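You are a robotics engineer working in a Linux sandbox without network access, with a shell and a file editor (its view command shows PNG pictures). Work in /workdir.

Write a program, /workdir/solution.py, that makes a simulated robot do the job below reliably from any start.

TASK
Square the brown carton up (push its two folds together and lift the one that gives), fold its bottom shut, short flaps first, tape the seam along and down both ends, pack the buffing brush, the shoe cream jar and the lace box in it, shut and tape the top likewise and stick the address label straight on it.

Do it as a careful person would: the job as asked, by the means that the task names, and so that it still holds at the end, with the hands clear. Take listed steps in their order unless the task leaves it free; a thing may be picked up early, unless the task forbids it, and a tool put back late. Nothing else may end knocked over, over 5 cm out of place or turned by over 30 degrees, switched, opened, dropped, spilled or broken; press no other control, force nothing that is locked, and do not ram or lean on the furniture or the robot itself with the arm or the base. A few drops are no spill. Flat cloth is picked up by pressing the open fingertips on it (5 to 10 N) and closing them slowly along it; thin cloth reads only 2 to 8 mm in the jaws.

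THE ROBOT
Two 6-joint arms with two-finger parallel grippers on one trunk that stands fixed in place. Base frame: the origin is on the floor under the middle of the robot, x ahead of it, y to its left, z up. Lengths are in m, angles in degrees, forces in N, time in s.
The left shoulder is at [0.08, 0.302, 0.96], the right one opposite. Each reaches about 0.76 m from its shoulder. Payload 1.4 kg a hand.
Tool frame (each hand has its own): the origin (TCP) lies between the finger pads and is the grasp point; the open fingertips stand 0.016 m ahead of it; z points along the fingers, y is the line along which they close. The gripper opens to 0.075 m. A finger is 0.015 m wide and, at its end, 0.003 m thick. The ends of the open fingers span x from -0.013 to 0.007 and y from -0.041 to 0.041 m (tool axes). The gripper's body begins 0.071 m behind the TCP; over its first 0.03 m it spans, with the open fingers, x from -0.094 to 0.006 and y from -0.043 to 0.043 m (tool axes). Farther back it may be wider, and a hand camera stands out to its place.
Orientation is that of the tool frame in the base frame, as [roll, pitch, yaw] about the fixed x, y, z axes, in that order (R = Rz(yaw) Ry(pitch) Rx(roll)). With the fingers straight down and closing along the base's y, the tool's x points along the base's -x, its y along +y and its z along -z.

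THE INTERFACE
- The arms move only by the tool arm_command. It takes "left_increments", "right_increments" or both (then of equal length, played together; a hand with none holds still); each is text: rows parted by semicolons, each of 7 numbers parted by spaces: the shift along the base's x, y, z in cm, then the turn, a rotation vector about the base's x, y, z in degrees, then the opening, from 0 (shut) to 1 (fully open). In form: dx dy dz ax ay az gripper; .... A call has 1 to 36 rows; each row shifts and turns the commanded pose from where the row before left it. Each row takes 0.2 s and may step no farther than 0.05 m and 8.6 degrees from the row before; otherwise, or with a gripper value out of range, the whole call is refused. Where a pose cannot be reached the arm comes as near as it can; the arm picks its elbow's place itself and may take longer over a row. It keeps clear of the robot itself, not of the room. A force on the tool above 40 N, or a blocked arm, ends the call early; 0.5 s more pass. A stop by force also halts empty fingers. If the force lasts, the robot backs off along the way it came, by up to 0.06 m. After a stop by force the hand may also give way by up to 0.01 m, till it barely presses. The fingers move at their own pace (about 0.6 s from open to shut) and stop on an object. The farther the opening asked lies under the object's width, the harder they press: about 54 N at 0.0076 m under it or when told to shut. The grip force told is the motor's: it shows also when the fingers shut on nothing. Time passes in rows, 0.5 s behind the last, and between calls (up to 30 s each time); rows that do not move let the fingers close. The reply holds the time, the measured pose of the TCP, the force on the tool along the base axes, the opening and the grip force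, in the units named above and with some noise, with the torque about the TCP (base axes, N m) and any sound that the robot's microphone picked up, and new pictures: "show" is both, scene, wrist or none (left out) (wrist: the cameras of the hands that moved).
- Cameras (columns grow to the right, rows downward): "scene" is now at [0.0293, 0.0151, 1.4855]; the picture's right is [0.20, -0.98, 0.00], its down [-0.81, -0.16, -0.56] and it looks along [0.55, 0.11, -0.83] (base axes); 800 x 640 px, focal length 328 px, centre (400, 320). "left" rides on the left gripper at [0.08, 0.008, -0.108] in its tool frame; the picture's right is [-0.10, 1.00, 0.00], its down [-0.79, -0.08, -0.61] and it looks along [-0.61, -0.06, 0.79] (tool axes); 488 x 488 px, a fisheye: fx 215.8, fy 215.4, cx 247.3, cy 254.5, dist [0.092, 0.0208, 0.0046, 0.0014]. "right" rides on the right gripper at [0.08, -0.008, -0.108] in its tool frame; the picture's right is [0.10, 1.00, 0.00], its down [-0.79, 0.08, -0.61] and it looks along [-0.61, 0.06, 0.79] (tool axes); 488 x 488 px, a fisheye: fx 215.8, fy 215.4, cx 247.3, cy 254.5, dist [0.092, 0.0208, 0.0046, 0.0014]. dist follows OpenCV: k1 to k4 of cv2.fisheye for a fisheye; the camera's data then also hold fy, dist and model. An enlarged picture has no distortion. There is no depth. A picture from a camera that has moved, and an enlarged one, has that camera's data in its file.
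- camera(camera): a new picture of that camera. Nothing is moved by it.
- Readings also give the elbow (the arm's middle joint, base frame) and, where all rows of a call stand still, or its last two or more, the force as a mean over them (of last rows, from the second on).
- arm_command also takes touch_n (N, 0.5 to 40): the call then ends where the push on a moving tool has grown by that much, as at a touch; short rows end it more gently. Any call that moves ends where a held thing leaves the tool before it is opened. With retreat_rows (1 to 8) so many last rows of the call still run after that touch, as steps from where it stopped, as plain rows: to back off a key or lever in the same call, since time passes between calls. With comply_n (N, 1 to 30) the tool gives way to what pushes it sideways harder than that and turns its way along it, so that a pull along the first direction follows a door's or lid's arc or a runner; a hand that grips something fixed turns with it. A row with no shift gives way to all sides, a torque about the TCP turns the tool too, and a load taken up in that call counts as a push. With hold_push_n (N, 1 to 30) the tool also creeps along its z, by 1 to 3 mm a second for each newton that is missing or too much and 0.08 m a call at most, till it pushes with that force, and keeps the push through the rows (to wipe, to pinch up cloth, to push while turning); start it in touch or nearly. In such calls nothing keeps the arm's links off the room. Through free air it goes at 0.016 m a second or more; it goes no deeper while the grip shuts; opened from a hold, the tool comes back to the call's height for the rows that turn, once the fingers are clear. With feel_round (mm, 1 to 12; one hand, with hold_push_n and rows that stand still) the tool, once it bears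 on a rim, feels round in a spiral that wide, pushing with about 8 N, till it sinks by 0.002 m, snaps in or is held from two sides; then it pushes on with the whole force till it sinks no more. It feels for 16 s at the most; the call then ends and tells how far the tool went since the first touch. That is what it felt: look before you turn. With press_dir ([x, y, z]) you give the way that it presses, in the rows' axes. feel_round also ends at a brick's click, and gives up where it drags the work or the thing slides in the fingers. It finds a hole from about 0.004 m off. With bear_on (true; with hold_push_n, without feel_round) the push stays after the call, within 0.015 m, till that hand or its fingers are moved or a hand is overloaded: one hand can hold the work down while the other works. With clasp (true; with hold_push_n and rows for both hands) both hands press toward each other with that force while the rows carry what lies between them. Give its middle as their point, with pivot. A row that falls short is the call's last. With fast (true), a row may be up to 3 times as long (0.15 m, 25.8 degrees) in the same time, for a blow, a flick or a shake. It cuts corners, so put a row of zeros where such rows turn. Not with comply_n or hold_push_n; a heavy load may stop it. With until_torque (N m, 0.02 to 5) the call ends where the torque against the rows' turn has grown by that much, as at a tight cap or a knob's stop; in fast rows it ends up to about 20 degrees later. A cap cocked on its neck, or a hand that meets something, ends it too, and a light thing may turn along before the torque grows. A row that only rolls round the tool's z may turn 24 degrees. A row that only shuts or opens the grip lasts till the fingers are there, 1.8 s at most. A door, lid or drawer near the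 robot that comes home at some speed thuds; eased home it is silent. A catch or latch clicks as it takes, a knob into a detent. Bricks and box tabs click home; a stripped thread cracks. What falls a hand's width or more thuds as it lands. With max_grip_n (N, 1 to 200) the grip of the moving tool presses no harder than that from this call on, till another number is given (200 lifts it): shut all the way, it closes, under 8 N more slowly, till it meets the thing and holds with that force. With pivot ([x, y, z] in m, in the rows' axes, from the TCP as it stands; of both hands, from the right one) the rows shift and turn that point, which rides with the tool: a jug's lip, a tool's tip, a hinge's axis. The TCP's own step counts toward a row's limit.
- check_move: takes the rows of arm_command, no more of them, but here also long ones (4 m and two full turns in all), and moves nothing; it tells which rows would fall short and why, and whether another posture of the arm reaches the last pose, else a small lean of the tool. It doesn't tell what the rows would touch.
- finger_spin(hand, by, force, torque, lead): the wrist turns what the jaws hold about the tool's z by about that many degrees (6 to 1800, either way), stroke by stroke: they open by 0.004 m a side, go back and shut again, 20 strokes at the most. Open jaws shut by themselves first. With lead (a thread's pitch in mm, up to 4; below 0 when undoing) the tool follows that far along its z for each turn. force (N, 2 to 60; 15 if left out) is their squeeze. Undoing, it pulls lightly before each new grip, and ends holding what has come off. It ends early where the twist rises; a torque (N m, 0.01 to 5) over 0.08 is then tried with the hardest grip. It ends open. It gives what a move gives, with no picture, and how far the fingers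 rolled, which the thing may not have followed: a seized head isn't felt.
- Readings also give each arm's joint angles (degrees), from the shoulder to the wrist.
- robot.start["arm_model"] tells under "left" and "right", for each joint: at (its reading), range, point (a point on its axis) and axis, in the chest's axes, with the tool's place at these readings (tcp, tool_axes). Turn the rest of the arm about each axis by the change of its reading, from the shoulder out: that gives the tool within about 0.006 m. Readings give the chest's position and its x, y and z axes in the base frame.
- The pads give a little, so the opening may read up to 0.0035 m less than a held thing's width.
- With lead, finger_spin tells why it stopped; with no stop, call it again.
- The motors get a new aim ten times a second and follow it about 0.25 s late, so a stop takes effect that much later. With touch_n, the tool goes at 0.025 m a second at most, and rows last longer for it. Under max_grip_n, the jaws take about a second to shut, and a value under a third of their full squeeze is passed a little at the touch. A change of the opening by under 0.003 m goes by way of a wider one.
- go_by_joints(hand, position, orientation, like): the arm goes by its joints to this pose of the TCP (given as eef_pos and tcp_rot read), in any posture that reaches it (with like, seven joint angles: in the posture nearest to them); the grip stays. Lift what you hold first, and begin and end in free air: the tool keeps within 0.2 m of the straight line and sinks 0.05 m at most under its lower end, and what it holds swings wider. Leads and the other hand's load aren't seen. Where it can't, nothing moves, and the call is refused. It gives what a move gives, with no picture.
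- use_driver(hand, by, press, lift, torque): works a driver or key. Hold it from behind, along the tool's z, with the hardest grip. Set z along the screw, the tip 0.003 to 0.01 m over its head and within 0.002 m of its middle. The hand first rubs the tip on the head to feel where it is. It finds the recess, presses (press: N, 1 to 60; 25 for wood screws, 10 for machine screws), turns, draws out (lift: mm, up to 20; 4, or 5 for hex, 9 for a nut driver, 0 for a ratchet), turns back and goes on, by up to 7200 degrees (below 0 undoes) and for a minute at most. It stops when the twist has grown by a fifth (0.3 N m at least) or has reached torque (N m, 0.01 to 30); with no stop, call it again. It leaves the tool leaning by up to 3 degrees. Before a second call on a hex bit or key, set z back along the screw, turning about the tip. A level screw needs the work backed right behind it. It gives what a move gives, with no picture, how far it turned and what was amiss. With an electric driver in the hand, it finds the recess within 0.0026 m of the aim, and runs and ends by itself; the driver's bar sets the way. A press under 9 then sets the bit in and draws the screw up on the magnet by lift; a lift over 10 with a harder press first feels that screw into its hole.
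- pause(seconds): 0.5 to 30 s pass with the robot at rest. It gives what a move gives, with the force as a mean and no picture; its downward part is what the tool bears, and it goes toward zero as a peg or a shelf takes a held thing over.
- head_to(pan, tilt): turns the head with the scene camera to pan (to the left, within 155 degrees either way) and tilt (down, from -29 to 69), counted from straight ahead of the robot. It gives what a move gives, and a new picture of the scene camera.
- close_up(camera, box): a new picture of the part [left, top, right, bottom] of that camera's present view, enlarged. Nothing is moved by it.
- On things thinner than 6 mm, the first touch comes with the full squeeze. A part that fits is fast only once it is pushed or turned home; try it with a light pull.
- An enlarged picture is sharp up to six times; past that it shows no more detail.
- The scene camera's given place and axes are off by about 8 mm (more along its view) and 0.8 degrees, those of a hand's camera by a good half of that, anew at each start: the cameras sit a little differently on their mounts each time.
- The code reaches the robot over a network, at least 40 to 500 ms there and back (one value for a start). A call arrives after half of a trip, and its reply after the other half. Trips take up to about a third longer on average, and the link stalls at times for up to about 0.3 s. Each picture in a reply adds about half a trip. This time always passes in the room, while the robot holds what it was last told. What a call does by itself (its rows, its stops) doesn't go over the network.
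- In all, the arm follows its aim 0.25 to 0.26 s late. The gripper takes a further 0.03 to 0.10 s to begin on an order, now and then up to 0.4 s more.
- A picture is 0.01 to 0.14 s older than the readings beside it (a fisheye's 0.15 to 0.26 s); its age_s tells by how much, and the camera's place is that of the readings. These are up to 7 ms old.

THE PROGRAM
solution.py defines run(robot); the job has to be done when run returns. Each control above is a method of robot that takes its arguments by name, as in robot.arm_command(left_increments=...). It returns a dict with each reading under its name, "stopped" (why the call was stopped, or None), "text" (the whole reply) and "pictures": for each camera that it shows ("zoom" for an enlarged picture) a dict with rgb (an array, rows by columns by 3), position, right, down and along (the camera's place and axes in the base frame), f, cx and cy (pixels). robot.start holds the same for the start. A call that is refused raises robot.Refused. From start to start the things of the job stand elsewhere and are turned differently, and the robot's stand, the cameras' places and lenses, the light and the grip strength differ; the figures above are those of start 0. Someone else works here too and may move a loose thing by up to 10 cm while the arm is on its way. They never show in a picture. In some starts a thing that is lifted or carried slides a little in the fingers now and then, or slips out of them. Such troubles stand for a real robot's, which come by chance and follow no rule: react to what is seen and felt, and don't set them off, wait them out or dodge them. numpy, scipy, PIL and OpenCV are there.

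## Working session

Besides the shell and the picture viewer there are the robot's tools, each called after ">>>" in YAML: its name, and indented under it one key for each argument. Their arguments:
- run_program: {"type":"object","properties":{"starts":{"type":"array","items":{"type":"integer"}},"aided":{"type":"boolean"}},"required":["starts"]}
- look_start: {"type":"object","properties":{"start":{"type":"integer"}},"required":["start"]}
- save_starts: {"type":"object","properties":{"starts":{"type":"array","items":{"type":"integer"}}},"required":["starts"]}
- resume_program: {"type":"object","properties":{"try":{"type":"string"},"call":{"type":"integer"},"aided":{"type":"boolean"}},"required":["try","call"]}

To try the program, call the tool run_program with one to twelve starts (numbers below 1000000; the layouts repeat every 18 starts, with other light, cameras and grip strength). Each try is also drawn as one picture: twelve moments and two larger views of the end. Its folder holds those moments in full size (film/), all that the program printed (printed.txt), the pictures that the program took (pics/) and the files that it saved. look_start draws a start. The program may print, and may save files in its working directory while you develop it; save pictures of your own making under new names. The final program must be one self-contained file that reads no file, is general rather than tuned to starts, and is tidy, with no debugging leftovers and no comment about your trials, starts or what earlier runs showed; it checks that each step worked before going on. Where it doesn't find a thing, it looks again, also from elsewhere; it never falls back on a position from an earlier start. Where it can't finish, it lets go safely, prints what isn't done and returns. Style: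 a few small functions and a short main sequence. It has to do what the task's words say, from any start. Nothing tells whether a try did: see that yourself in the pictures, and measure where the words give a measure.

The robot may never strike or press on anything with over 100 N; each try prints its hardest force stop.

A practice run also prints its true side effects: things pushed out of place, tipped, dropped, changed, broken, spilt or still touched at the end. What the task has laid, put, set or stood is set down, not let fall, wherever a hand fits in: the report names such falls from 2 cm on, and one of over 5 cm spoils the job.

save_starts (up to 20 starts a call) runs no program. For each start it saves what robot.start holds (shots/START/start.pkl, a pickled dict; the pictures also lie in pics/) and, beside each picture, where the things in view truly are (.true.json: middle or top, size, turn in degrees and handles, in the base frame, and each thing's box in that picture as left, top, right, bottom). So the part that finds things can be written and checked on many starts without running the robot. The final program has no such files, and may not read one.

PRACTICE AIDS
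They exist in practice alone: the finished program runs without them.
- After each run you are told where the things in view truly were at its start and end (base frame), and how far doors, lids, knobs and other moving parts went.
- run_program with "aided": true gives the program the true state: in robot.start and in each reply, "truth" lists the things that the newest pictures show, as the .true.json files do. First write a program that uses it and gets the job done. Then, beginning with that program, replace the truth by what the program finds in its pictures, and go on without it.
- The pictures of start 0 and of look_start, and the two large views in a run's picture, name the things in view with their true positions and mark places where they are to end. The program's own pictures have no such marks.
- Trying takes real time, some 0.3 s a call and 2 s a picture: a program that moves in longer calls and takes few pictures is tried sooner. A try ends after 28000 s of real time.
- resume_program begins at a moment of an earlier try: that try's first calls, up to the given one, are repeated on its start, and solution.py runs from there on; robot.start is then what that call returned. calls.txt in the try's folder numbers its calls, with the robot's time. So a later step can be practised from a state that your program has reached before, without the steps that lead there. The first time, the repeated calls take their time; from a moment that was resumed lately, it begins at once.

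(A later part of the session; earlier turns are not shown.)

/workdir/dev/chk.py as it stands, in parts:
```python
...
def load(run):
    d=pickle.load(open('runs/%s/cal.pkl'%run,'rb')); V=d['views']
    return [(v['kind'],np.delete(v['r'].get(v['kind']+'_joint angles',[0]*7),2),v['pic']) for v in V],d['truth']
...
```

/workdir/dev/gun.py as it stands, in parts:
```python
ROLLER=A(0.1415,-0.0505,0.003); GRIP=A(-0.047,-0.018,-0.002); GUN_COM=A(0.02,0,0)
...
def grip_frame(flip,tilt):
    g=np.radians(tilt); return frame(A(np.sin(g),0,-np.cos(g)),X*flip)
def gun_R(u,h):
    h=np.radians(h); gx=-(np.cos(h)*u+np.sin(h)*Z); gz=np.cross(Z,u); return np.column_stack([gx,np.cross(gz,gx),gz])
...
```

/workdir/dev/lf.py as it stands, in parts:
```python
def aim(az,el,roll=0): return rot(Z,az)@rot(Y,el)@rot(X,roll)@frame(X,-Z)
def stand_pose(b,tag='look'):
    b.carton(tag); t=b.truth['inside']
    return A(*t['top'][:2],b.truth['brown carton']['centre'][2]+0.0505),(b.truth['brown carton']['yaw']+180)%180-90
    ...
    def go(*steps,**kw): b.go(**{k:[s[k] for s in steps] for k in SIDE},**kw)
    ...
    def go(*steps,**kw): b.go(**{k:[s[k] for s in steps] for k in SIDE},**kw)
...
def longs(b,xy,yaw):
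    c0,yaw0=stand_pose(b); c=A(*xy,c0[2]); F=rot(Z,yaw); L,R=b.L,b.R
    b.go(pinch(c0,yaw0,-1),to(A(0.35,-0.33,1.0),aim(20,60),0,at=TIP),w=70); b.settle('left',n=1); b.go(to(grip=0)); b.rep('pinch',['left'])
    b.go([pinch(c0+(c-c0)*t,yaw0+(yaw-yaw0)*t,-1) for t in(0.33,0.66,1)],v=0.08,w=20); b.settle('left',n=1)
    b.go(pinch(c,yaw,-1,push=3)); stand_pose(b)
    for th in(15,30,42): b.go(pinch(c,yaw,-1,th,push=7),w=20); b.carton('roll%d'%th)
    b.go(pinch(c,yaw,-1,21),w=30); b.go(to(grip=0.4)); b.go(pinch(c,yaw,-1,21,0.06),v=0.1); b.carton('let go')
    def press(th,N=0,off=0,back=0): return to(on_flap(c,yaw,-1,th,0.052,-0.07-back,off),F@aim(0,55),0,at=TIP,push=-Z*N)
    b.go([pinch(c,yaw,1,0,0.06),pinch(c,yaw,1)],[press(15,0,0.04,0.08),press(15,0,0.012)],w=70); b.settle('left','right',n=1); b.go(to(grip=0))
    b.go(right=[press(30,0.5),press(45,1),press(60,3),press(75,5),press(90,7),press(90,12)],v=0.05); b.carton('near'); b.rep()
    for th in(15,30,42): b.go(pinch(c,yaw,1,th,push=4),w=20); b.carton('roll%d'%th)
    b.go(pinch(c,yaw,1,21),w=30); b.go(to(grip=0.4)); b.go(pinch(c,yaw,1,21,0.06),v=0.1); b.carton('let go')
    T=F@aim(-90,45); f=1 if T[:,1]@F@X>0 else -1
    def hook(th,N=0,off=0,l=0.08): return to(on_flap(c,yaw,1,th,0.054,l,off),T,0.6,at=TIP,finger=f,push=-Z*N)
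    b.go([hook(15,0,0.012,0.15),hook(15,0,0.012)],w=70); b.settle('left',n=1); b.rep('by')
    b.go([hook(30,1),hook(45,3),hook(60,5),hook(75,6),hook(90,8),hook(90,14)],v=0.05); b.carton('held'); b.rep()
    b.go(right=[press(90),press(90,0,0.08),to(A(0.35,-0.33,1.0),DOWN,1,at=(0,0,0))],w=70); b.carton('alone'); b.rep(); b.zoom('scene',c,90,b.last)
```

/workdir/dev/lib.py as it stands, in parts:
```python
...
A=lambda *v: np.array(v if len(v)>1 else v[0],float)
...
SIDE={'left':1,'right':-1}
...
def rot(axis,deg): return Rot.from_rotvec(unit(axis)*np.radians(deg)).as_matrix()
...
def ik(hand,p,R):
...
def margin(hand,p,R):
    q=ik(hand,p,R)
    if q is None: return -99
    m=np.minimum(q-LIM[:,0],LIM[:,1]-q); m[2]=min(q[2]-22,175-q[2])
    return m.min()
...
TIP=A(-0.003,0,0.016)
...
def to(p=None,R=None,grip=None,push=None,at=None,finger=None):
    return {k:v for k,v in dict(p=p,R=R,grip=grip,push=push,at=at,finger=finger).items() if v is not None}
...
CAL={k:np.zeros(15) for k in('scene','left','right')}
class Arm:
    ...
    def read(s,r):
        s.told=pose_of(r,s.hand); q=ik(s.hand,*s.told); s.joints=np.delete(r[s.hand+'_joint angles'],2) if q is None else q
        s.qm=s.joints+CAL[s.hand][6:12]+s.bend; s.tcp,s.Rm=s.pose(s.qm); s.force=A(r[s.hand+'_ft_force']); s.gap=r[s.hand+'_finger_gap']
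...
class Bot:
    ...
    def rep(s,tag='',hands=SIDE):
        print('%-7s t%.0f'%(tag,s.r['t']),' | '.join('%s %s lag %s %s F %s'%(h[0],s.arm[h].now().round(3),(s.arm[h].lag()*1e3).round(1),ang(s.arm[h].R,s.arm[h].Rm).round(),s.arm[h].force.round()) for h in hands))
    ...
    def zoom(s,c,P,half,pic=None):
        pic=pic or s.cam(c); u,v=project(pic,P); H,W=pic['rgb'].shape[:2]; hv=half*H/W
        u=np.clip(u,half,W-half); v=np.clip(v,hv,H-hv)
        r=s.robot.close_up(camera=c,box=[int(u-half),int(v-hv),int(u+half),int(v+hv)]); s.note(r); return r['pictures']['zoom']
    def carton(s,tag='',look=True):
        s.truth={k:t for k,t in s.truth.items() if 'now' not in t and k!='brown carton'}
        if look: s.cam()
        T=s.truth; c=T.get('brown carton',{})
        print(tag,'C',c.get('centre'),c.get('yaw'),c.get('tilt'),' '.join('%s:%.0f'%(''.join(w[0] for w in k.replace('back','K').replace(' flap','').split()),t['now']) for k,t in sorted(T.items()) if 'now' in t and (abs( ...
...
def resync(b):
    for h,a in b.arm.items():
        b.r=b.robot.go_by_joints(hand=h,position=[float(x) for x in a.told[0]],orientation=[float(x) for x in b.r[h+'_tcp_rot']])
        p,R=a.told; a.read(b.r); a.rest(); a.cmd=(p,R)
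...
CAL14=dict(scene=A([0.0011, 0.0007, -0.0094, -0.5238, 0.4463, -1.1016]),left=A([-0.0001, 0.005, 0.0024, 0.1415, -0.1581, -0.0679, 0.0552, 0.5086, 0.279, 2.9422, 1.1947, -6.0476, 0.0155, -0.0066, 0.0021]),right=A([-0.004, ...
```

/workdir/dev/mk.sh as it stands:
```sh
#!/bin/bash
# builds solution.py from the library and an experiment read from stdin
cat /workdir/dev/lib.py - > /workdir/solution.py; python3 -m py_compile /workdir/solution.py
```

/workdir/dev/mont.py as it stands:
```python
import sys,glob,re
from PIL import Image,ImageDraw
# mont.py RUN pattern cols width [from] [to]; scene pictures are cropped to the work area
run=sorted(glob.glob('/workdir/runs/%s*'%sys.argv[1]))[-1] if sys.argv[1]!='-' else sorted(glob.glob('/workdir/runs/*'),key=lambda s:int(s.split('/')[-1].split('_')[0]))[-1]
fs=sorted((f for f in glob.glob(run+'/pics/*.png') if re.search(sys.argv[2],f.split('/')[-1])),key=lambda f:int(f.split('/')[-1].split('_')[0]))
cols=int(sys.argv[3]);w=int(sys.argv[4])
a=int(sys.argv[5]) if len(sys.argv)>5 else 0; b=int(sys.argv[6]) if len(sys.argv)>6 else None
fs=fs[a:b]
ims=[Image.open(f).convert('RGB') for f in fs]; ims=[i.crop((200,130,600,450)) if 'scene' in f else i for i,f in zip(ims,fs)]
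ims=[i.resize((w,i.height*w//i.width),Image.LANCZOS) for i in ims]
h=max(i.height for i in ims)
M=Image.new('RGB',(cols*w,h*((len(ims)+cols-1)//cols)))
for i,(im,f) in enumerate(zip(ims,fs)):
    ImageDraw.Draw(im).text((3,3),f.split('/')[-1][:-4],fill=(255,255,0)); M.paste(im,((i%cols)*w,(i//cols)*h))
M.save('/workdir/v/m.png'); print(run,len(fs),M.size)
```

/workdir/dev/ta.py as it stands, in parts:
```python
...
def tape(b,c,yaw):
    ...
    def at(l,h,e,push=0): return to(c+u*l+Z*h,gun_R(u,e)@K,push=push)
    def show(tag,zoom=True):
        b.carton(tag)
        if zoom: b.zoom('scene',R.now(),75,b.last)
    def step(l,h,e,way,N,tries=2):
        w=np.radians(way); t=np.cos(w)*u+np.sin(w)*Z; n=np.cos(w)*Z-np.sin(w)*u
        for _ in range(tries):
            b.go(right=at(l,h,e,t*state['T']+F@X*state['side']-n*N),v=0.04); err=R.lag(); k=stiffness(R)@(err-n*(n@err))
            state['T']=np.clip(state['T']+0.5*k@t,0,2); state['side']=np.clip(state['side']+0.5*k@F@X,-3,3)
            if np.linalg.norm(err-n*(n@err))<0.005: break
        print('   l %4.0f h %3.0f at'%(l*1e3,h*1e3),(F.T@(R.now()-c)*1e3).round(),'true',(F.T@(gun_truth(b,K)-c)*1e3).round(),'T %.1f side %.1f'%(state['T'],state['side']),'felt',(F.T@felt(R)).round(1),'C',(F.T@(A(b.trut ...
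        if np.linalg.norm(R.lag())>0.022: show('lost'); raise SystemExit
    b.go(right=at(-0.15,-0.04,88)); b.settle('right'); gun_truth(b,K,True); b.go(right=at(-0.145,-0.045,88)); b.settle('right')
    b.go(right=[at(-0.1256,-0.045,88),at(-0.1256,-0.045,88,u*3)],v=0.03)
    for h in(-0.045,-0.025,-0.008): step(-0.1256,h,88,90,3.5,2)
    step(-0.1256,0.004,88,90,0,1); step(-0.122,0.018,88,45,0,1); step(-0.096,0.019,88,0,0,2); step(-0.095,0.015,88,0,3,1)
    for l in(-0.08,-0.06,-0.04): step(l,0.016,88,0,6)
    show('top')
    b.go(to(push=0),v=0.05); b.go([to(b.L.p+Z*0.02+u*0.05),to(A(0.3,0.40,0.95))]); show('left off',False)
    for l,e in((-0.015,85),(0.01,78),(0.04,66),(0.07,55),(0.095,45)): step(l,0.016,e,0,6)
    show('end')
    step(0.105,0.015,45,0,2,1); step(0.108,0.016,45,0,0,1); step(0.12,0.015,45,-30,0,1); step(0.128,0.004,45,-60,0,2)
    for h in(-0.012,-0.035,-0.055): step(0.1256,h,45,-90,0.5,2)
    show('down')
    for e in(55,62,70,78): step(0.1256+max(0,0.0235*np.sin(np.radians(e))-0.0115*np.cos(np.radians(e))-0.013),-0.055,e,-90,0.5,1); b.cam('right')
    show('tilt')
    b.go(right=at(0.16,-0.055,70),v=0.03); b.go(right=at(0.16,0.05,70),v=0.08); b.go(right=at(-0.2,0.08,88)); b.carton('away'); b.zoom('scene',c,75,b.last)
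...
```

```bash
cd /workdir; head -22 runs/057_start14/printed.txt | tail -16 | cut -c1-200; tail -22 runs/057_start14/calls.txt | tr '\n' ';'; python3 dev/mont.py 057_start14 'zoom' 3 640
```

```text
gap 0.0219 52.0 [0.7, -1.0, 3.0]
   >> t323 ['heard: rip']
   l -126 h -45 at [   3. -132.  -48.] true [   3. -128.  -47.] T 1.3 side -1.3 felt [-2.4  3.8  2.5] C [ 0.  0. -5.]
   >> t326 ['heard: rip']
   l -126 h -25 at [  -2. -132.  -28.] true [  -1. -128.  -28.] T 1.6 side -1.5 felt [-1.6  4.   1.9] C [ 0.  0. -5.]
   >> t328 ['heard: rip']
   l -126 h  -8 at [  -2. -132.  -11.] true [  -2. -127.  -11.] T 1.8 side -1.6 felt [-1.5  4.1  2.1] C [ 0.  0. -5.]
   l -126 h   4 at [   1. -129.    5.] true [   1. -126.    6.] T 1.7 side -1.5 felt [-1.3  0.2  1.5] C [ 0.  0. -5.]
   l -122 h  18 at [  -4. -112.   14.] true [  -3. -109.   14.] T 0.8 side -0.1 felt [-1.3  0.4  1.4] C [ 0.  0. -5.]
   l  -96 h  19 at [ -4. -89.  14.] true [ -4. -83.  14.] T 0.2 side 0.9 felt [-0.  -0.1  0.7] C [ 0.  0. -5.]
   l  -95 h  15 at [  2. -89.  15.] true [  2. -87.  14.] T 0.0 side 0.5 felt [-0.1 -0.3 -2.2] C [ 0.  0. -5.]
   >> t339 ['heard: rip']
   l  -80 h  16 at [  5. -83.  17.] true [  1. -81.  14.] T 0.2 side -1.4 felt [-1.9  0.2 -4.9] C [ 0.  0. -5.]
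   >> t342 ['heard: rip']
   l  -60 h  16 at [  3. -66.  18.] true [ -2. -67.  14.] T 0.6 side -2.3 felt [-2.3  0.9 -5.7] C [ 0.  0. -5.]
   >> t345 ['heard: rip']
237 382.2 s arm_command;238 382.6 s camera;239 383.1 s camera;240 384.3 s arm_command;241 384.7 s camera;242 385.2 s camera;243 386.6 s arm_command;244 387.0 s camera;245 387.5 s camera;246 389.0 s arm_command;247 389.3 s camera;248 389.8 s camera;249 390.4 s camera;250 390.9 s close_up;251 392.9 s arm_command;252 395.2 s arm_command;253 398.2 s arm_command;254 398.6 s camera;255 399.1 s close_up;256 401.8 s arm_command;257 402.1 s camera;258 402.7 s close_up;/workdir/runs/057_start14 6 (1920, 1280)
```

View /workdir/v/m.png

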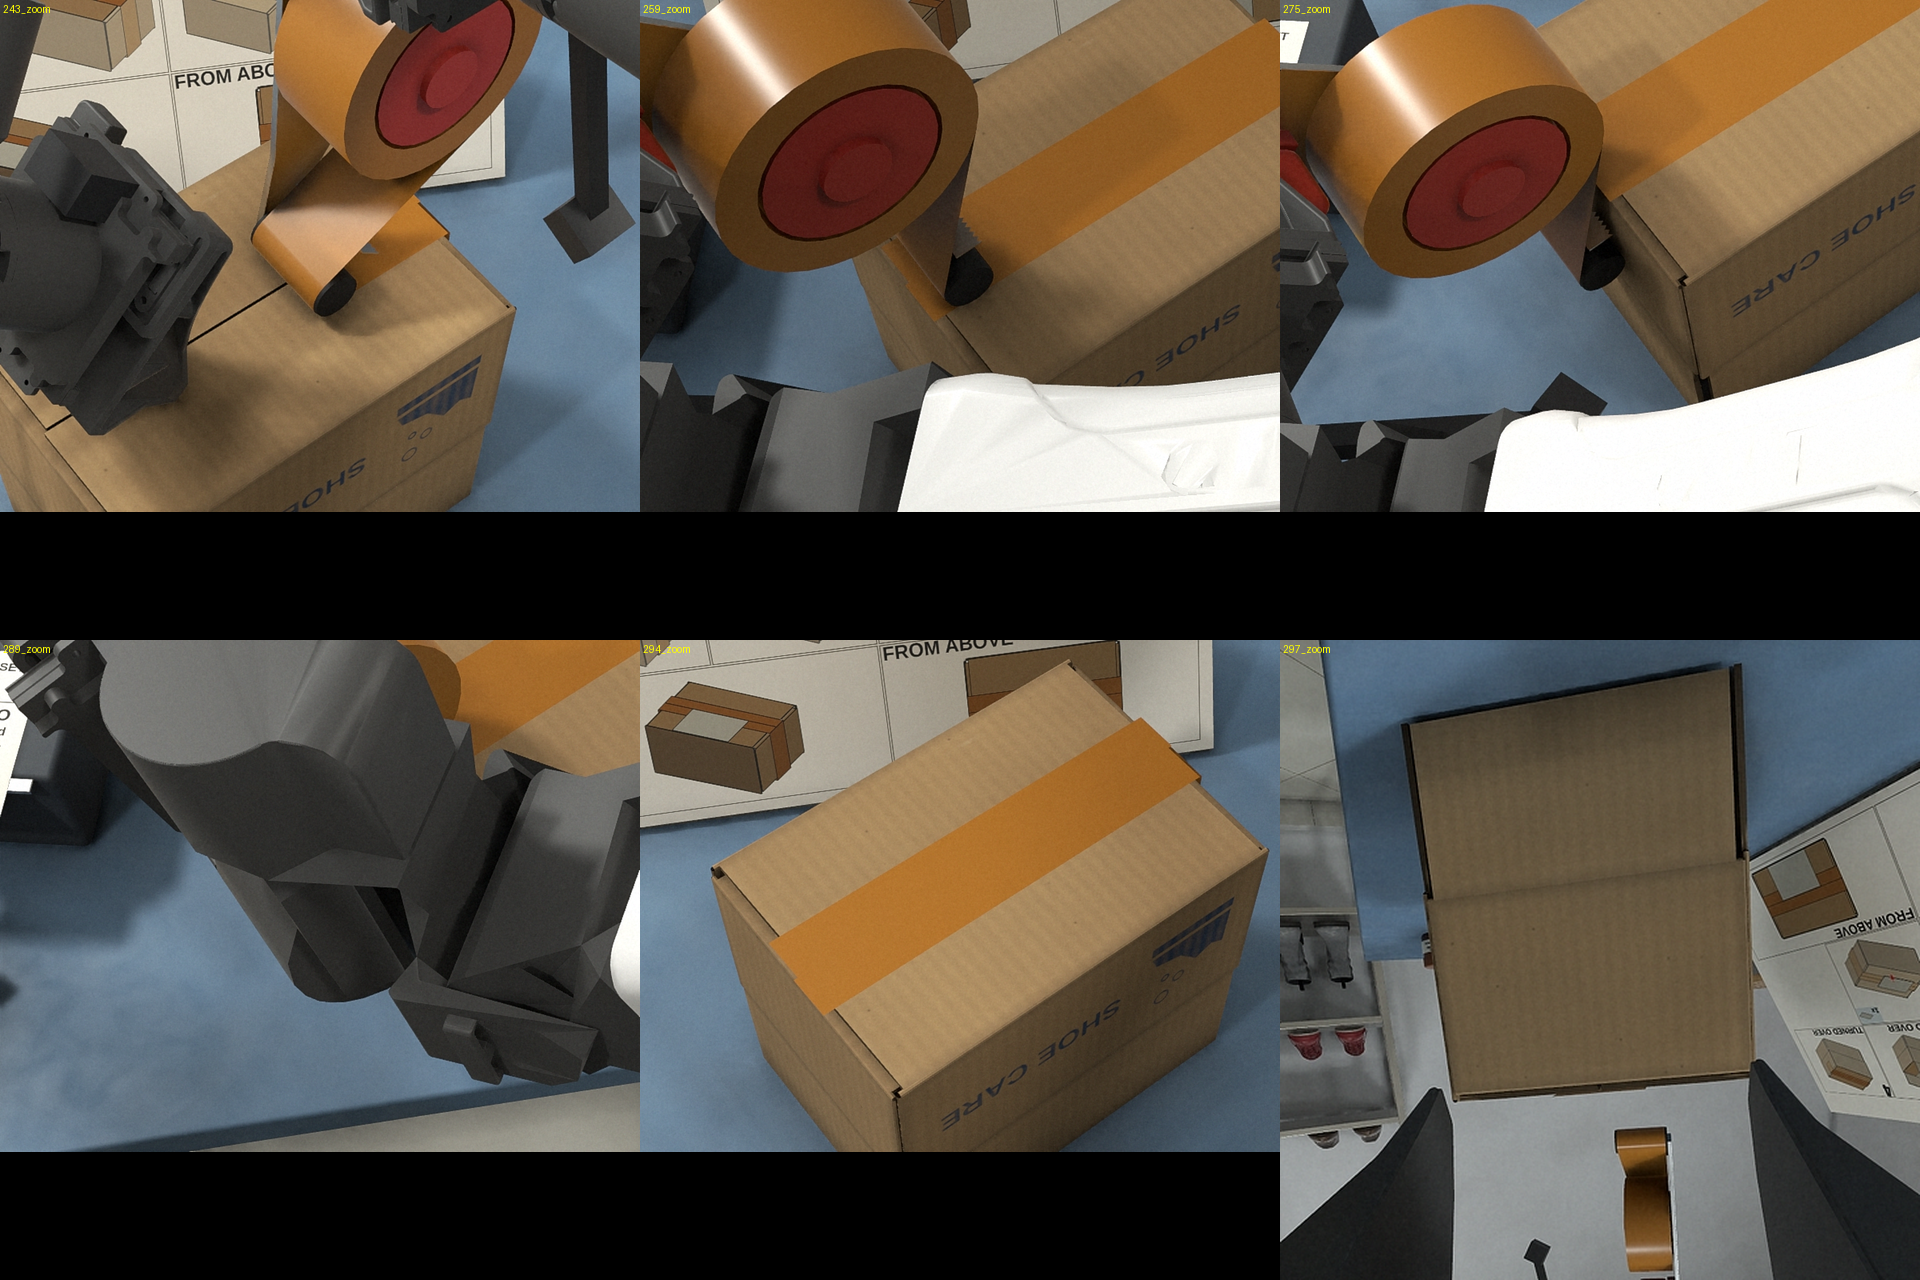

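```bash
cd /workdir; cat dev/hand.py; cat > dev/arms.py <<'E'
exec(open('/workdir/dev/lib.py').read()); exec(open('/workdir/dev/lf.py').read()); exec(open('/workdir/dev/gun.py').read())
import itertools
def seg(a,b,r,n=6): return [(*(a+(b-a)*t),r) for t in np.linspace(0,1,n)]
def balls(hand,p,R):
    q=ik(hand,p,R)
    if q is None: return None
    s=SIDE[hand]; j1,j2,j4,j5,j6,j7=np.radians(q)
    e=A(np.cos(j1),-s*np.sin(j1),0); up=lambda t: np.sin(t)*e+np.cos(t)*Z
    sh=A(0.06,0.3*s,0.96)+0.02*e; el=sh+0.264*up(j2); e2=el+0.06*up(j2+j4-np.pi/2); w5=e2+0.245*up(j2+j4); w6=w5+0.074*up(j2+j4+j5)
    P=lambda *v: p+R@A(v)
    B=seg(sh,el,0.045)+seg(e2,w5,0.04,8)+seg(w5,w6,0.045,3)+seg(w6,P(-0.044,0,-0.11),0.038,3)
    B+=[(*P(x,y,-0.085),0.025) for x in(-0.07,-0.02) for y in(-0.02,0.02)]+seg(P(-0.04,0,-0.05),P(-0.012,0,-0.01),0.02,3)+[(*P(-0.003,0,0.008),0.008)]
    B+=seg(P(0,0,-0.14),P(0.07,0,-0.115),0.01,3)+[(*P(0.08,0,-0.108),0.02)]
    return np.array(B)
def gun_balls(roller,G):
    P=lambda *v: roller+G@(A(v)-ROLLER)
    B=[(*P(0.037+0.03*np.cos(a),0.0085+0.03*np.sin(a),0),0.032) for a in np.radians(range(0,360,45))]
    return np.array(B+seg(P(-0.02,-0.018,0),P(-0.14,-0.018,0),0.017)+seg(P(0.08,-0.03,0),P(0.1415,-0.05,0),0.03,3)+[(*P(-0.03,0.03,-0.02),0.02)])
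def gap(a,b): return (np.linalg.norm(a[:,None,:3]-b[None,:,:3],axis=2)-a[:,None,3]-b[None,:,3]).min()
K=grip_frame(1,10); AT=K.T@(ROLLER-GRIP)
def right_at(c,yaw,l,h,e):
    u=rot(Z,yaw)@Y; G=gun_R(u,e); p=c+u*l+Z*h; T=G@K; return p-T@AT,T,gun_balls(p,G)
E
cat > /tmp/t.py <<'E'
exec(open('/workdir/dev/arms.py').read())
for top in(0.9165,0.8435):
  for cx,cy,yaw in[(0.436,-0.057,28),(0.43,-0.06,38),(0.43,-0.06,48),(0.43,-0.10,38),(0.43,-0.10,48),(0.43,-0.10,58),(0.43,-0.14,48),(0.43,-0.14,60),(0.46,-0.10,48)]:
    c=A(cx,cy,top); F=rot(Z,yaw)
    path=[(-0.145,-0.05,88),(-0.1256,0.02,88),(-0.04,0.016,88),(0.04,0.016,66),(0.095,0.016,48),(0.128,0.004,48),(0.1256,-0.05,48),(0.19,-0.05,48)]
    rs=[right_at(c,yaw,*w) for w in path]; m=[margin('right',p,T) for p,T,g in rs]
    if min(m)<0: print(top,cx,cy,yaw,np.round(m)); continue
    RB=[balls('right',p,T) for p,T,g in rs[4:]]; GB=[g for p,T,g in rs[4:]]
    best=[]
    for x,l,az,el in itertools.product((0.055,),(0,0.04,0.08),range(-170,-94,15),(25,35,45,55,65)):
        T=F@aim(az,el); p=c+F@A(x,l,0.006)-T@TIP; ml=margin('left',p,T)
        if ml<12: continue
        B=balls('left',p,T); g1=min(gap(B,g) for g in GB); g2=min(gap(B,r) for r in RB)
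        best.append((round(min(g1,g2-0.02)*1e3),round(g1*1e3),round(g2*1e3),x,l,az,el,round(ml),'maxx %.2f'%(B[:,0]+B[:,3]).max()))
    print(top,cx,cy,yaw,np.round(m),'Rminx %.2f'%min((r[14:,0]-r[14:,3]).min() for r in RB)); [print('     ',x) for x in sorted(best)[::-1][:2]]
E
python3 /tmp/t.py
```

```text
exec(open('/workdir/dev/lib.py').read())
def aim(az,el,roll=0): return rot(Z,az)@rot(Y,el)@rot(X,roll)@frame(X,-Z)
def hand_points(g=0,fingers=(1,-1),skip=0.03):
    P=[]
    for z in np.linspace(0.016-skip,-0.055,6):
        u=(0.016-z)/0.071; t=0.003+0.027*u; xb=-0.013-0.075*(0.55*u+0.45*u*u)
        for f in fingers:
            for x in np.linspace(xb,0.007,5):
                for y in(g/2,g/2+t/2,g/2+t): P.append((x,f*y,z,0))
    for x in np.linspace(-0.094,0.006,7):
        for y in np.linspace(-0.043,0.043,7):
            for z in(-0.071,-0.086,-0.101): P.append((x,y,z,0))
    for z in np.linspace(-0.11,-0.17,5): P.append((-0.044,0,z,0.034))
    P.append((-0.044,0,-0.1663,0.05)); P.append((0.08,0,-0.108,0.02))
    for t in np.linspace(0,1,8): P.append((*(A(-0.015,0,-0.15)*(1-t)+t*A(0.08,0,-0.108)),0.006))
    return np.array(P)
def panels(c,yaw,left=0,right=0,far=0,near=0,height=0.105):
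    """boxes (centre, R, half) of a standing carton whose long hinge line centre is c"""
    F=rot(Z,yaw); out=[]
    for s,th in((1,far),(-1,near)):
        Q=rot(Y,-s*th); out.append((c+F@(X*s*0.0765+Q@Z*0.038),F@Q,A(0.002,0.111,0.038))); out.append((c+F@A(s*0.0765,0,-0.088),F,A(0.002,0.113,0.088)))
    for s,th in((1,left),(-1,right)):
        Q=rot(X,s*th); out.append((c+F@(A(0,s*0.1117,-0.004)+Q@Z*0.038),F@Q,A(0.073,0.002,0.038))); out.append((c+F@A(0,s*0.1117,-0.09),F,A(0.078,0.002,0.086)))
    return out
def clear(P,tcp,R,boxes):
    W=tcp+P[:,:3]@R.T; best=(W[:,2]-P[:,3]).min()-TABLE
    for c,Q,h in boxes:
        d=abs((W-c)@Q)-h; best=min(best,(np.linalg.norm(np.maximum(d,0),axis=1)+np.minimum(d.max(1),0)-P[:,3]).min())
    return best*1e3
def search(h,yaw,cases,g=0,azs=range(-180,180,10),els=range(20,91,5),rolls=range(-90,91,15),top=4,at=TIP,skip=0.03):
    P=hand_points(g,skip=skip); out=[]; F=rot(Z,yaw)
    for az in azs:
        for el in els:
            for roll in rolls:
                R=F@aim(az,el,roll); m=min(margin(h,p-R@at,R) for p,_ in cases)
                if m<5: continue
                cl=min(clear(P,p-R@at,R,bx) for p,bx in cases); out.append((round(min(m,cl),1),round(m),round(cl),az,el,roll))
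    out.sort(reverse=True); return out[:top]
0.9165 0.436 -0.057 28 [50. 62. 58. 57. 38. 35. 35. 30.] Rminx 0.09
      (-23, -22, -3, 0.055, 0.08, -110, 55, 40, 'maxx 0.49')
      (-25, -11, -5, 0.055, 0.08, -125, 25, 24, 'maxx 0.51')
0.9165 0.43 -0.06 38 [53. 56. 60. 56. 46. 42. 42. 36.] Rminx 0.05
      (12, 12, 32, 0.055, 0.08, -125, 25, 30, 'maxx 0.47')
      (4, 4, 28, 0.055, 0.08, -125, 35, 40, 'maxx 0.47')
0.9165 0.43 -0.06 48 [43. 45. 56. 52. 50. 51. 42. 42.] Rminx 0.03
      (30, 30, 70, 0.055, 0.04, -140, 25, 29, 'maxx 0.49')
      (23, 23, 54, 0.055, 0, -125, 25, 43, 'maxx 0.50')
0.9165 0.43 -0.1 38 [47. 49. 58. 51. 48. 43. 44. 36.] Rminx 0.05
      (18, 18, 48, 0.055, 0.08, -140, 25, 25, 'maxx 0.50')
      (16, 16, 43, 0.055, 0.08, -140, 35, 35, 'maxx 0.50')
0.9165 0.43 -0.1 48 [38. 40. 49. 47. 43. 43. 34. 42.] Rminx 0.03
      (40, 40, 84, 0.055, 0, -140, 25, 33, 'maxx 0.52')
      (37, 37, 69, 0.055, 0, -155, 25, 24, 'maxx 0.56')
0.9165 0.43 -0.1 58 [30. 31. 38. 46. 35. 34. 24. 29.] Rminx 0.02
      (66, 66, 110, 0.055, 0, -170, 25, 18, 'maxx 0.56')
      (56, 56, 123, 0.055, 0, -155, 25, 29, 'maxx 0.52')
0.9165 0.43 -0.14 48 [32. 34. 42. 44. 37. 36. 27. 34.] Rminx 0.03
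      (56, 56, 89, 0.055, 0, -155, 25, 26, 'maxx 0.56')
      (44, 44, 73, 0.055, 0, -155, 35, 13, 'maxx 0.55')
0.9165 0.43 -0.14 60 [23. 24. 29. 43. 30. 28. 16. 20.] Rminx 0.01
      (66, 66, 144, 0.055, 0, -170, 25, 25, 'maxx 0.55')
      (56, 56, 134, 0.055, 0, -155, 25, 33, 'maxx 0.52')
0.9165 0.46 -0.1 48 [38. 40. 49. 51. 44. 44. 36. 42.] Rminx 0.05
      (32, 32, 77, 0.055, 0.04, -155, 25, 24, 'maxx 0.56')
      (31, 31, 79, 0.055, 0, -140, 25, 32, 'maxx 0.55')
0.8435 0.436 -0.057 28 [40. 48. 44. 50. 38. 35. 35. 30.] Rminx 0.09
      (-2, 13, 18, 0.055, 0.08, -125, 25, 24, 'maxx 0.51')
      (-3, 4, 17, 0.055, 0.08, -125, 35, 35, 'maxx 0.51')
0.8435 0.43 -0.06 38 [48. 55. 46. 42. 46. 42. 39. 36.] Rminx 0.05
      (14, 14, 39, 0.055, 0.08, -125, 25, 30, 'maxx 0.47')
      (10, 15, 30, 0.055, 0.04, -125, 25, 32, 'maxx 0.49')
0.8435 0.43 -0.06 48 [43. 45. 51. 38. 38. 40. 33. 38.] Rminx 0.03
      (30, 30, 77, 0.055, 0.04, -140, 25, 29, 'maxx 0.49')
      (30, 30, 70, 0.055, 0, -140, 25, 30, 'maxx 0.52')
0.8435 0.43 -0.1 38 [47. 49. 44. 36. 41. 43. 36. 36.] Rminx 0.05
      (26, 26, 50, 0.055, 0.04, -140, 25, 26, 'maxx 0.52')
      (23, 23, 47, 0.055, 0, -125, 25, 37, 'maxx 0.52')
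0.8435 0.43 -0.1 48 [38. 40. 49. 32. 30. 32. 26. 35.] Rminx 0.03
      (40, 40, 93, 0.055, 0, -155, 25, 24, 'maxx 0.56')
      (40, 40, 90, 0.055, 0, -140, 25, 33, 'maxx 0.52')
0.8435 0.43 -0.1 58 [30. 31. 38. 30. 21. 21. 14. 20.] Rminx 0.02
      (66, 66, 128, 0.055, 0, -170, 25, 23, 'maxx 0.56')
      (56, 56, 131, 0.055, 0, -155, 25, 29, 'maxx 0.52')
0.8435 0.43 -0.14 48 [32. 34. 42. 29. 23. 24. 17. 25.] Rminx 0.03
      (56, 56, 113, 0.055, 0, -155, 25, 26, 'maxx 0.56')
      (44, 44, 103, 0.055, 0, -155, 35, 30, 'maxx 0.55')
0.8435 0.43 -0.14 60 [23. 24. 29. 28. 14. 13.  4.  9.] Rminx 0.01
      (66, 66, 155, 0.055, 0, -170, 25, 25, 'maxx 0.55')
      (56, 56, 145, 0.055, 0, -170, 35, 30, 'maxx 0.55')
0.8435 0.46 -0.1 48 [38. 40. 49. 37. 32. 33. 28. 34.] Rminx 0.05
      (40, 40, 86, 0.055, 0, -140, 25, 32, 'maxx 0.55')
      (34, 34, 95, 0.055, 0.04, -155, 25, 24, 'maxx 0.56')
```

```bash
cd /workdir; sed -n '/^def run/,$p' runs/050_start14/solution.py; sed -n '96,140p' runs/050_start14/calls.txt | tr '\n' ';'; cut -c1-170 runs/050_start14/printed.txt; python3 - <<'E'
import json,glob
import numpy as np
for s in range(18):
    T={t['name']:t for t in json.load(open(glob.glob('shots/%d/pics/*scene.true.json'%s)[0])) } if True else 0
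    print(s,{k.split()[-1]:(np.round(T[k]['centre'][:2],2).tolist(),T[k]['yaw']) for k in('leaflet','label feeder','red tape gun','shoe cream jar','buffing brush','lace box') if k in T})
E
```

```text
def run(robot):
    CAL.update(CAL14); b=Bot(robot); resync(b)
    deep(b,'left'); deep(b,'right'); longs(b,(0.43,-0.06),27)
96 154.3 s camera;97 155.6 s go_by_joints;98 156.7 s go_by_joints;99 157.0 s camera;100 159.7 s arm_command;101 160.7 s arm_command;102 162.0 s arm_command;103 165.7 s arm_command;104 191.5 s pause;105 191.9 s camera;106 194.6 s arm_command;107 196.1 s arm_command;108 197.3 s arm_command;109 197.7 s camera;110 199.8 s arm_command;111 200.9 s arm_command;112 202.3 s arm_command;113 206.0 s arm_command;114 231.9 s pause;115 232.2 s camera;116 234.9 s arm_command;117 236.0 s arm_command;118 236.3 s camera;119 239.3 s arm_command;120 240.4 s arm_command;121 241.6 s arm_command;122 244.3 s arm_command;123 245.4 s arm_command;124 246.4 s arm_command;125 246.8 s camera;126 248.6 s arm_command;127 249.0 s camera;128 250.8 s arm_command;129 251.2 s camera;130 252.8 s arm_command;131 253.2 s camera;132 255.0 s arm_command;133 256.2 s arm_command;134 257.7 s arm_command;135 258.0 s camera;136 260.3 s arm_command;137 261.4 s arm_command;138 262.6 s arm_command;139 266.1 s arm_command;140 266.4 s camera;look C [0.335, -0.029, 0.866] -95.0 90 Kt:1 Kw:92 lb:54 lw:88 rb:55 rw:88
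by      t162 l [0.422 0.048 0.96 ] lag [-2.1  1.4  0.4] [0. 0. 0.] F [-3.  1. -2.] | r [ 0.329 -0.098  0.973] lag [0.5 0.6 1.5] [ 0. -0.  0.] F [-1. -1.  1.]
most C [0.333, -0.028, 0.866] -95.0 90 Kt:1 Kw:87 lb:140 lw:93 rb:55 rw:93
   d 46 h 36 [-0.002  0.001  0.   ] [ 2. -3.  3.]
look C [0.333, -0.028, 0.866] -95.0 90 Kw:90 lb:85 lw:90 rb:55 rw:90
by      t202 l [0.338 0.04  0.971] lag [ 1.3 -0.9  3.8] [-0. -0. -0.] F [ 4. -0.  1.] | r [ 0.403 -0.119  0.959] lag [-0.4 -1.5  1.1] [-0.  0. -0.] F [-2. -0. -2.]
most C [0.33, -0.028, 0.866] -95.0 90 Kt:1 Kw:93 lb:85 lw:87 rb:146 rw:87
   d 41 h 39 [-0.003  0.001  0.   ] [2. 4. 4.]
look C [0.33, -0.028, 0.866] -95.0 90 Kw:93 lb:85 lw:87 rb:97 rw:87
pinch   t242 l [0.334 0.042 0.972] lag [ 3.1 -1.6  2.2] [-0. -1.  0.] F [-1. -0.  0.]
look C [0.361, -0.096, 0.866] -63.0 90 Kw:93 lb:85 lw:87 rb:88 rw:87
roll15 C [0.361, -0.096, 0.866] -63.0 90 Kw:92 fb:13 lb:85 lw:88 rb:88 rw:88
roll30 C [0.362, -0.096, 0.867] -63.0 90 Kw:91 fb:28 lb:86 lw:89 rb:88 rw:89
roll42 C [0.363, -0.096, 0.866] -63.0 90 Kw:91 fb:41 lb:87 lw:89 rb:88 rw:89
let go C [0.364, -0.096, 0.866] -62.0 90 Kw:91 fb:18 lb:85 lw:89 rb:88 rw:89
near C [0.368, -0.094, 0.866] -62.0 90 Kb:1 Kt:1 Kw:90 fb:90 lb:90 lw:90 rb:90 rw:90
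        t266 l [0.474 0.037 0.976] lag [-6.2 -1.8 -2. ] [-0.  1. -1.] F [ 2. -1. -1.] | r [ 0.445 -0.131  0.928] lag [-4.6 -2.2 -7.7] [-0.  1. -0.] F [ 2.  1. 15.]
roll15 C [0.368, -0.094, 0.866] -62.0 90 Kb:15 Kw:90 fb:90 lb:90 lw:90 rb:90 rw:90
roll30 C [0.368, -0.094, 0.866] -62.0 90 Kb:30 Kw:90 fb:90 lb:90 lw:90 rb:90 rw:90
roll42 C [0.368, -0.094, 0.866] -62.0 90 Kb:42 Kw:90 fb:90 lb:90 lw:90 rb:90 rw:90
let go C [0.368, -0.094, 0.866] -62.0 90 Kb:19 Kt:1 Kw:91 fb:90 lb:90 lw:89 rb:90 rw:89
by      t281 l [0.463 0.045 0.971] lag [-0.2  1.3  2. ] [ 0. -0. -0.] F [-2.  1. -3.] | r [ 0.444 -0.131  0.928] lag [-4.4 -2.2 -7.4] [-0.  1. -0.] F [ 0. -1. 16.]
held C [0.368, -0.094, 0.866] -62.0 90 Kb:90 Kw:91 fb:90 lb:91 lw:89 rb:91 rw:89
        t284 l [0.423 0.018 0.926] lag [-9.6  3.5 -5.9] [ 1.  1. -1.] F [ 1.  0. 16.] | r [ 0.444 -0.131  0.928] lag [-4.1 -2.  -7.3] [-0.  1. -0.] F [-1. -0. 15.]
alone C [0.368, -0.094, 0.866] -62.0 90 Kb:90 Kt:1 Kw:91 fb:90 lb:91 lw:89 rb:91 rw:89
        t288 l [0.422 0.017 0.926] lag [-8.1  4.6 -5.9] [ 1.  1. -1.] F [ 1.  0. 15.] | r [ 0.347 -0.331  1.002] lag [ 3.2  1.1 -2.1] [0. 1. 0.] F [-5.  1. -2.]Traceback (most recent call last):
  File "<stdin>", line 4, in <module>
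TypeError: string indices must be integers, not 'str'
```

```bash
cd /workdir; cat dev/lay2.py | head -12; python3 - <<'E'
import json,glob
import numpy as np
for s in range(18):
    d=json.load(open(glob.glob('shots/%d/pics/*scene.true.json'%s)[0])); d=d if isinstance(d,list) else [v for v in d.values() if isinstance(v,list)][0]
    T={t['name']:t for t in d}
    print(s,' '.join('%s(%.2f,%.2f,%d)'%(k.split()[-1],*T[k]['centre'][:2],T[k]['yaw']) for k in('leaflet','label feeder','red tape gun','shoe cream jar','buffing brush','lace box') if k in T))
E
```

```text
import json,glob,numpy as np
from PIL import Image,ImageDraw
def load(s):
    T={}
    for f in glob.glob('shots/%d/pics/*.true.json'%s):
        d=json.load(open(f))
        for t in (d if isinstance(d,list) else d['things']): T[t['name'].replace('brown carton ','')]=t
    return T
def rect(c,sz,yaw):
    a=np.radians(yaw);u=np.array([np.cos(a),np.sin(a)]);v=np.array([-u[1],u[0]])
    return np.array([np.array(c[:2])+i*u*sz[0]/2+j*v*sz[1]/2 for i,j in((1,1),(1,-1),(-1,-1),(-1,1))])
S=420;M=Image.new('RGB',(3*500,6*260),'white');D=ImageDraw.Draw(M)
0 feeder(0.61,0.42,-76) gun(0.54,-0.18,12) jar(0.56,-0.32,17) brush(0.44,0.36,-118) box(0.39,0.55,121)
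1 feeder(0.53,0.30,-75) gun(0.45,-0.33,-1) jar(0.51,-0.47,24) brush(0.37,0.18,0) box(0.34,0.30,-146)
2 feeder(0.56,0.34,-90) gun(0.46,-0.25,10) jar(0.34,-0.41,-11) brush(0.33,0.32,-153) box(0.33,0.42,-134)
3 gun(0.55,-0.23,6) jar(0.55,-0.39,-154) brush(0.43,0.30,-14) box(0.48,0.46,92)
4 feeder(0.51,0.34,-90) gun(0.41,-0.25,10) jar(0.42,-0.40,123) brush(0.29,0.29,-177) box(0.31,0.47,125)
5 gun(0.61,-0.29,2) jar(0.43,-0.47,-97) brush(0.43,0.24,-156) box(0.47,0.38,17)
6 feeder(0.68,0.23,-76) jar(0.50,-0.24,-142) brush(0.43,0.23,34) box(0.54,0.36,-15)
7 feeder(0.45,0.34,-91) gun(0.44,-0.26,1) jar(0.47,-0.39,88) brush(0.28,0.29,-11) box(0.28,0.39,-175)
8 feeder(0.61,0.34,-90) gun(0.51,-0.25,10) jar(0.49,-0.44,90) brush(0.36,0.30,106) box(0.37,0.46,-25)
9 feeder(0.56,0.23,-90) gun(0.46,-0.35,10) jar(0.34,-0.49,-158) brush(0.32,0.20,94) box(0.37,0.33,157)
10 feeder(0.51,0.23,-90) gun(0.41,-0.35,10) jar(0.35,-0.53,30) brush(0.27,0.21,-34) box(0.38,0.36,-94)
11 feeder(0.51,0.23,-90) gun(0.41,-0.35,10) jar(0.35,-0.52,86) brush(0.36,0.17,-159) box(0.29,0.37,67)
12 feeder(0.51,0.28,-90) gun(0.41,-0.30,10) jar(0.42,-0.43,83) brush(0.39,0.25,100) box(0.28,0.35,100)
13 leaflet(0.73,-0.07,-91) feeder(0.52,0.19,-94) gun(0.44,-0.36,15) jar(0.30,-0.53,-60) brush(0.35,0.16,52) box(0.33,0.32,134)
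14 leaflet(0.74,-0.05,-89) feeder(0.54,0.23,-98) gun(0.56,-0.38,8) jar(0.40,-0.53,-166) brush(0.39,0.17,-3) box(0.40,0.29,132)
15 gun(0.50,-0.18,4) jar(0.50,-0.30,28) brush(0.45,0.33,1) box(0.49,0.42,-110)
16 leaflet(0.74,-0.14,-93) gun(0.44,-0.33,10) jar(0.33,-0.48,-180) brush(0.40,0.20,-44) box(0.41,0.34,-25)
17 feeder(0.56,0.31,-59) gun(0.43,-0.28,9) jar(0.49,-0.42,-149) brush(0.38,0.25,-26) box(0.43,0.38,83)
```

View /workdir/v/lay0.png

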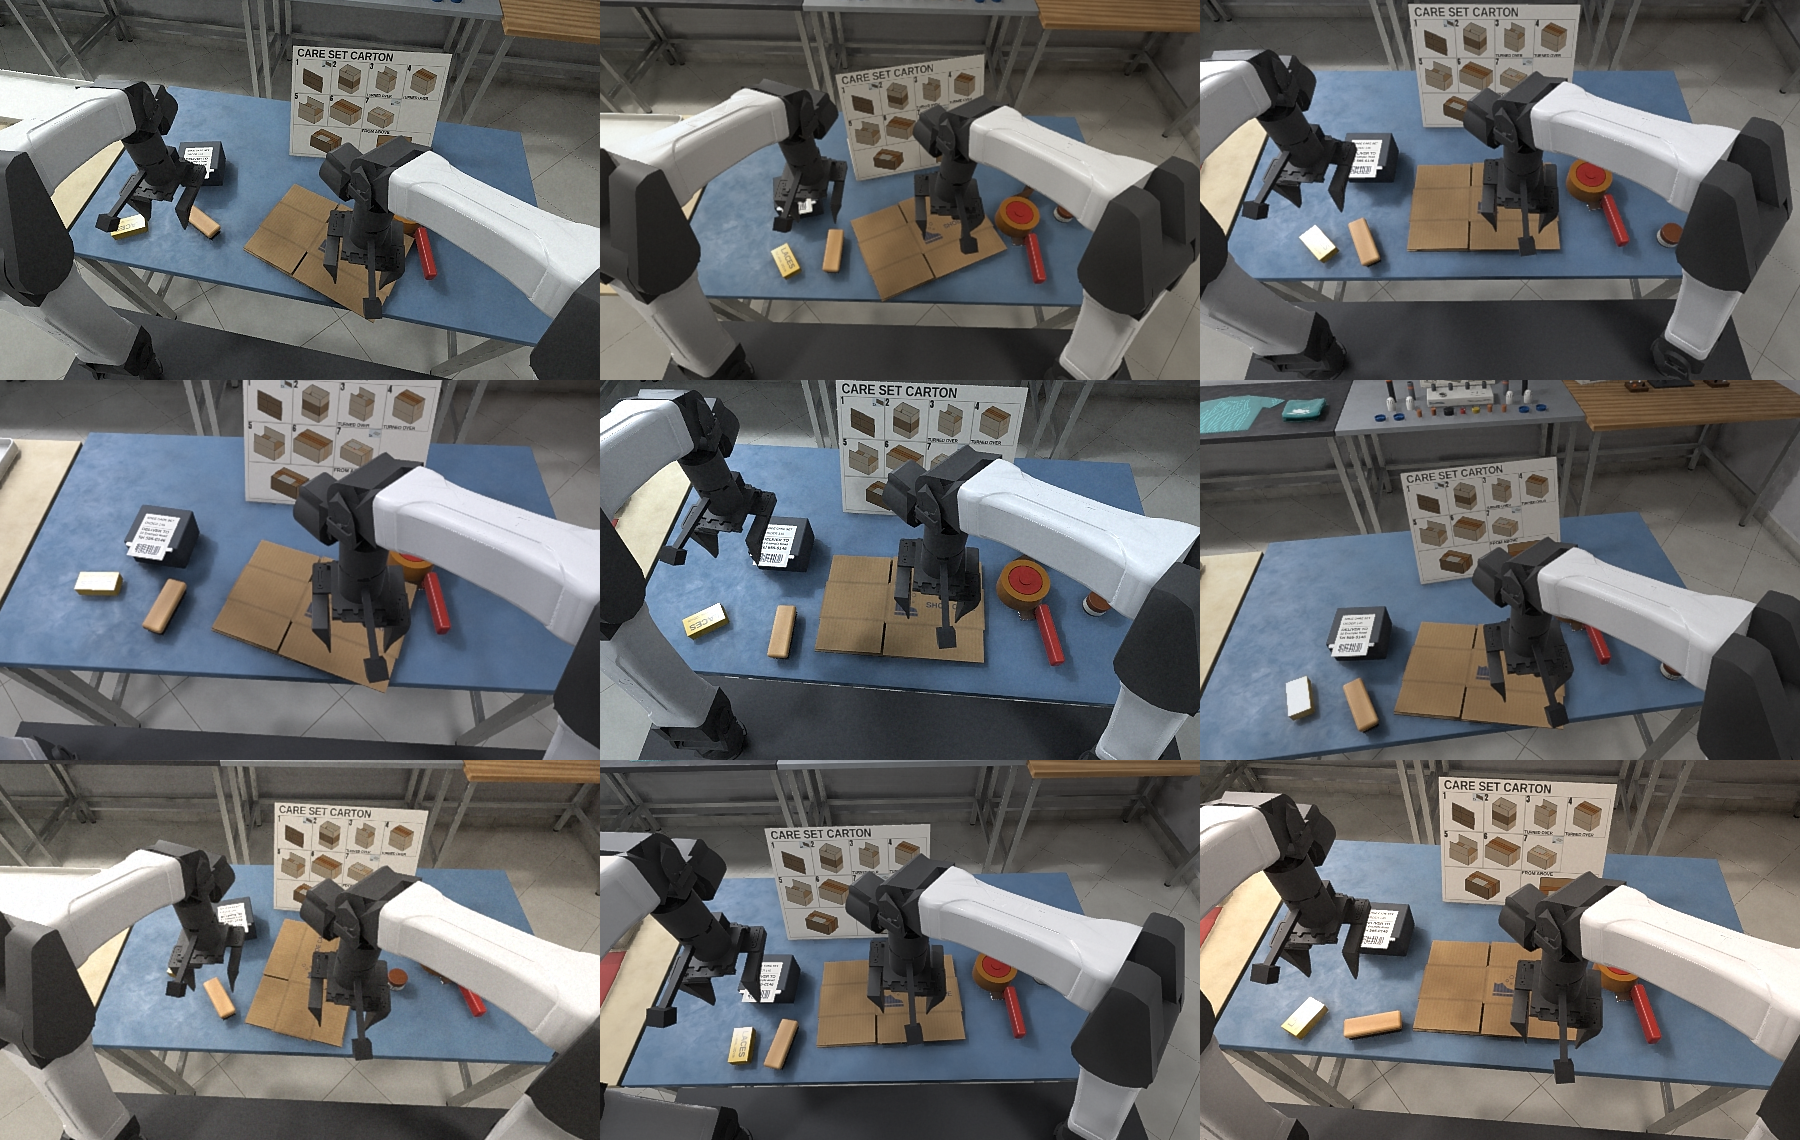

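```bash
cd /workdir; python3 - <<'E'
s=open('dev/lf.py').read()
s=s.replace("def hook(th,N=0,off=0,l=0.08)","def hook(th,N=0,off=0,l=0.045)").replace("0.052,-0.07-back,off)","0.052,-0.08-back,off)").replace("hook(90,8),hook(90,14)]","hook(90,8),hook(90,15)]")
open('dev/lf.py','w').write(s)
s=open('dev/ta.py').read()
i=s.index("    b.go(to(push=0),v=0.05); b.go([to(b.L.p+Z*0.02")
s=s[:i]+'''    b.go(to(push=0),v=0.05); T=F@aim(-140,30); spot=c+F@A(0.055,0.02,0.004)
    b.go([to(b.L.p+Z*0.02+u*0.03),to(spot+Z*0.02-T[:,2]*0.06,T,0,at=TIP)],w=60); show('left off',False)
    for l,e in((-0.01,85),(0.02,75),(0.05,62),(0.075,52),(0.095,46)): step(l,0.016,e,0,6)
    b.go([to(spot+Z*0.012),to(spot),to(push=-Z*11)],v=0.06); b.rep('hold')
    show('end')
    step(0.105,0.015,46,0,2,1); step(0.108,0.016,46,0,0,1); step(0.12,0.015,46,-30,0,1); step(0.128,0.004,46,-60,0,2); step(0.1256,-0.01,46,-90,0.5,2)
    for h in(-0.012,-0.03,-0.05): step(0.1256,h,46,-90,3,2)
    show('down'); step(0.1256,-0.05,46,-90,0,1)
    for l,e in((0.128,55),(0.135,62),(0.15,62),(0.17,62),(0.19,62)): step(l,-0.05,e,-90,0,1)
    b.go(right=at(0.19,0.05,62),v=0.08); b.go([to(push=0),to(spot+Z*0.03-T[:,2]*0.08)]); b.go(right=[at(0,0.07,80),at(-0.2,0.08,88)]); b.go(to(c+u*0.25+F@X*0.04,F@aim(-100,25),1,at=(0,0,0))); b.carton('away'); b.zoom('scene',c,75,b.last)
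    b.zoom('left',c+u*0.11-Z*0.03,100)
'''
s=s.replace("step(-0.122,0.018,88,45,0,1); step(-0.096,0.019,88,0,0,2)","state.update(T=0,side=0); step(-0.122,0.018,88,45,0,1); step(-0.096,0.019,88,0,0,2)")
open('dev/ta.py','w').write(s)
E
(cat dev/lf.py dev/gun.py dev/ta.py; cat <<'E'
def run(robot):
    CAL.update(CAL14); b=Bot(robot); resync(b); b.truth.setdefault('red tape gun',dict(centre=[0.491,-0.479,0.769],yaw=-105,tilt=0))
    longs(b,(0.45,-0.11),42); c,yaw=stand_pose(b); b.rep(); tape(b,c,yaw)
E
) | dev/mk.sh
```

```text
(no output)
```

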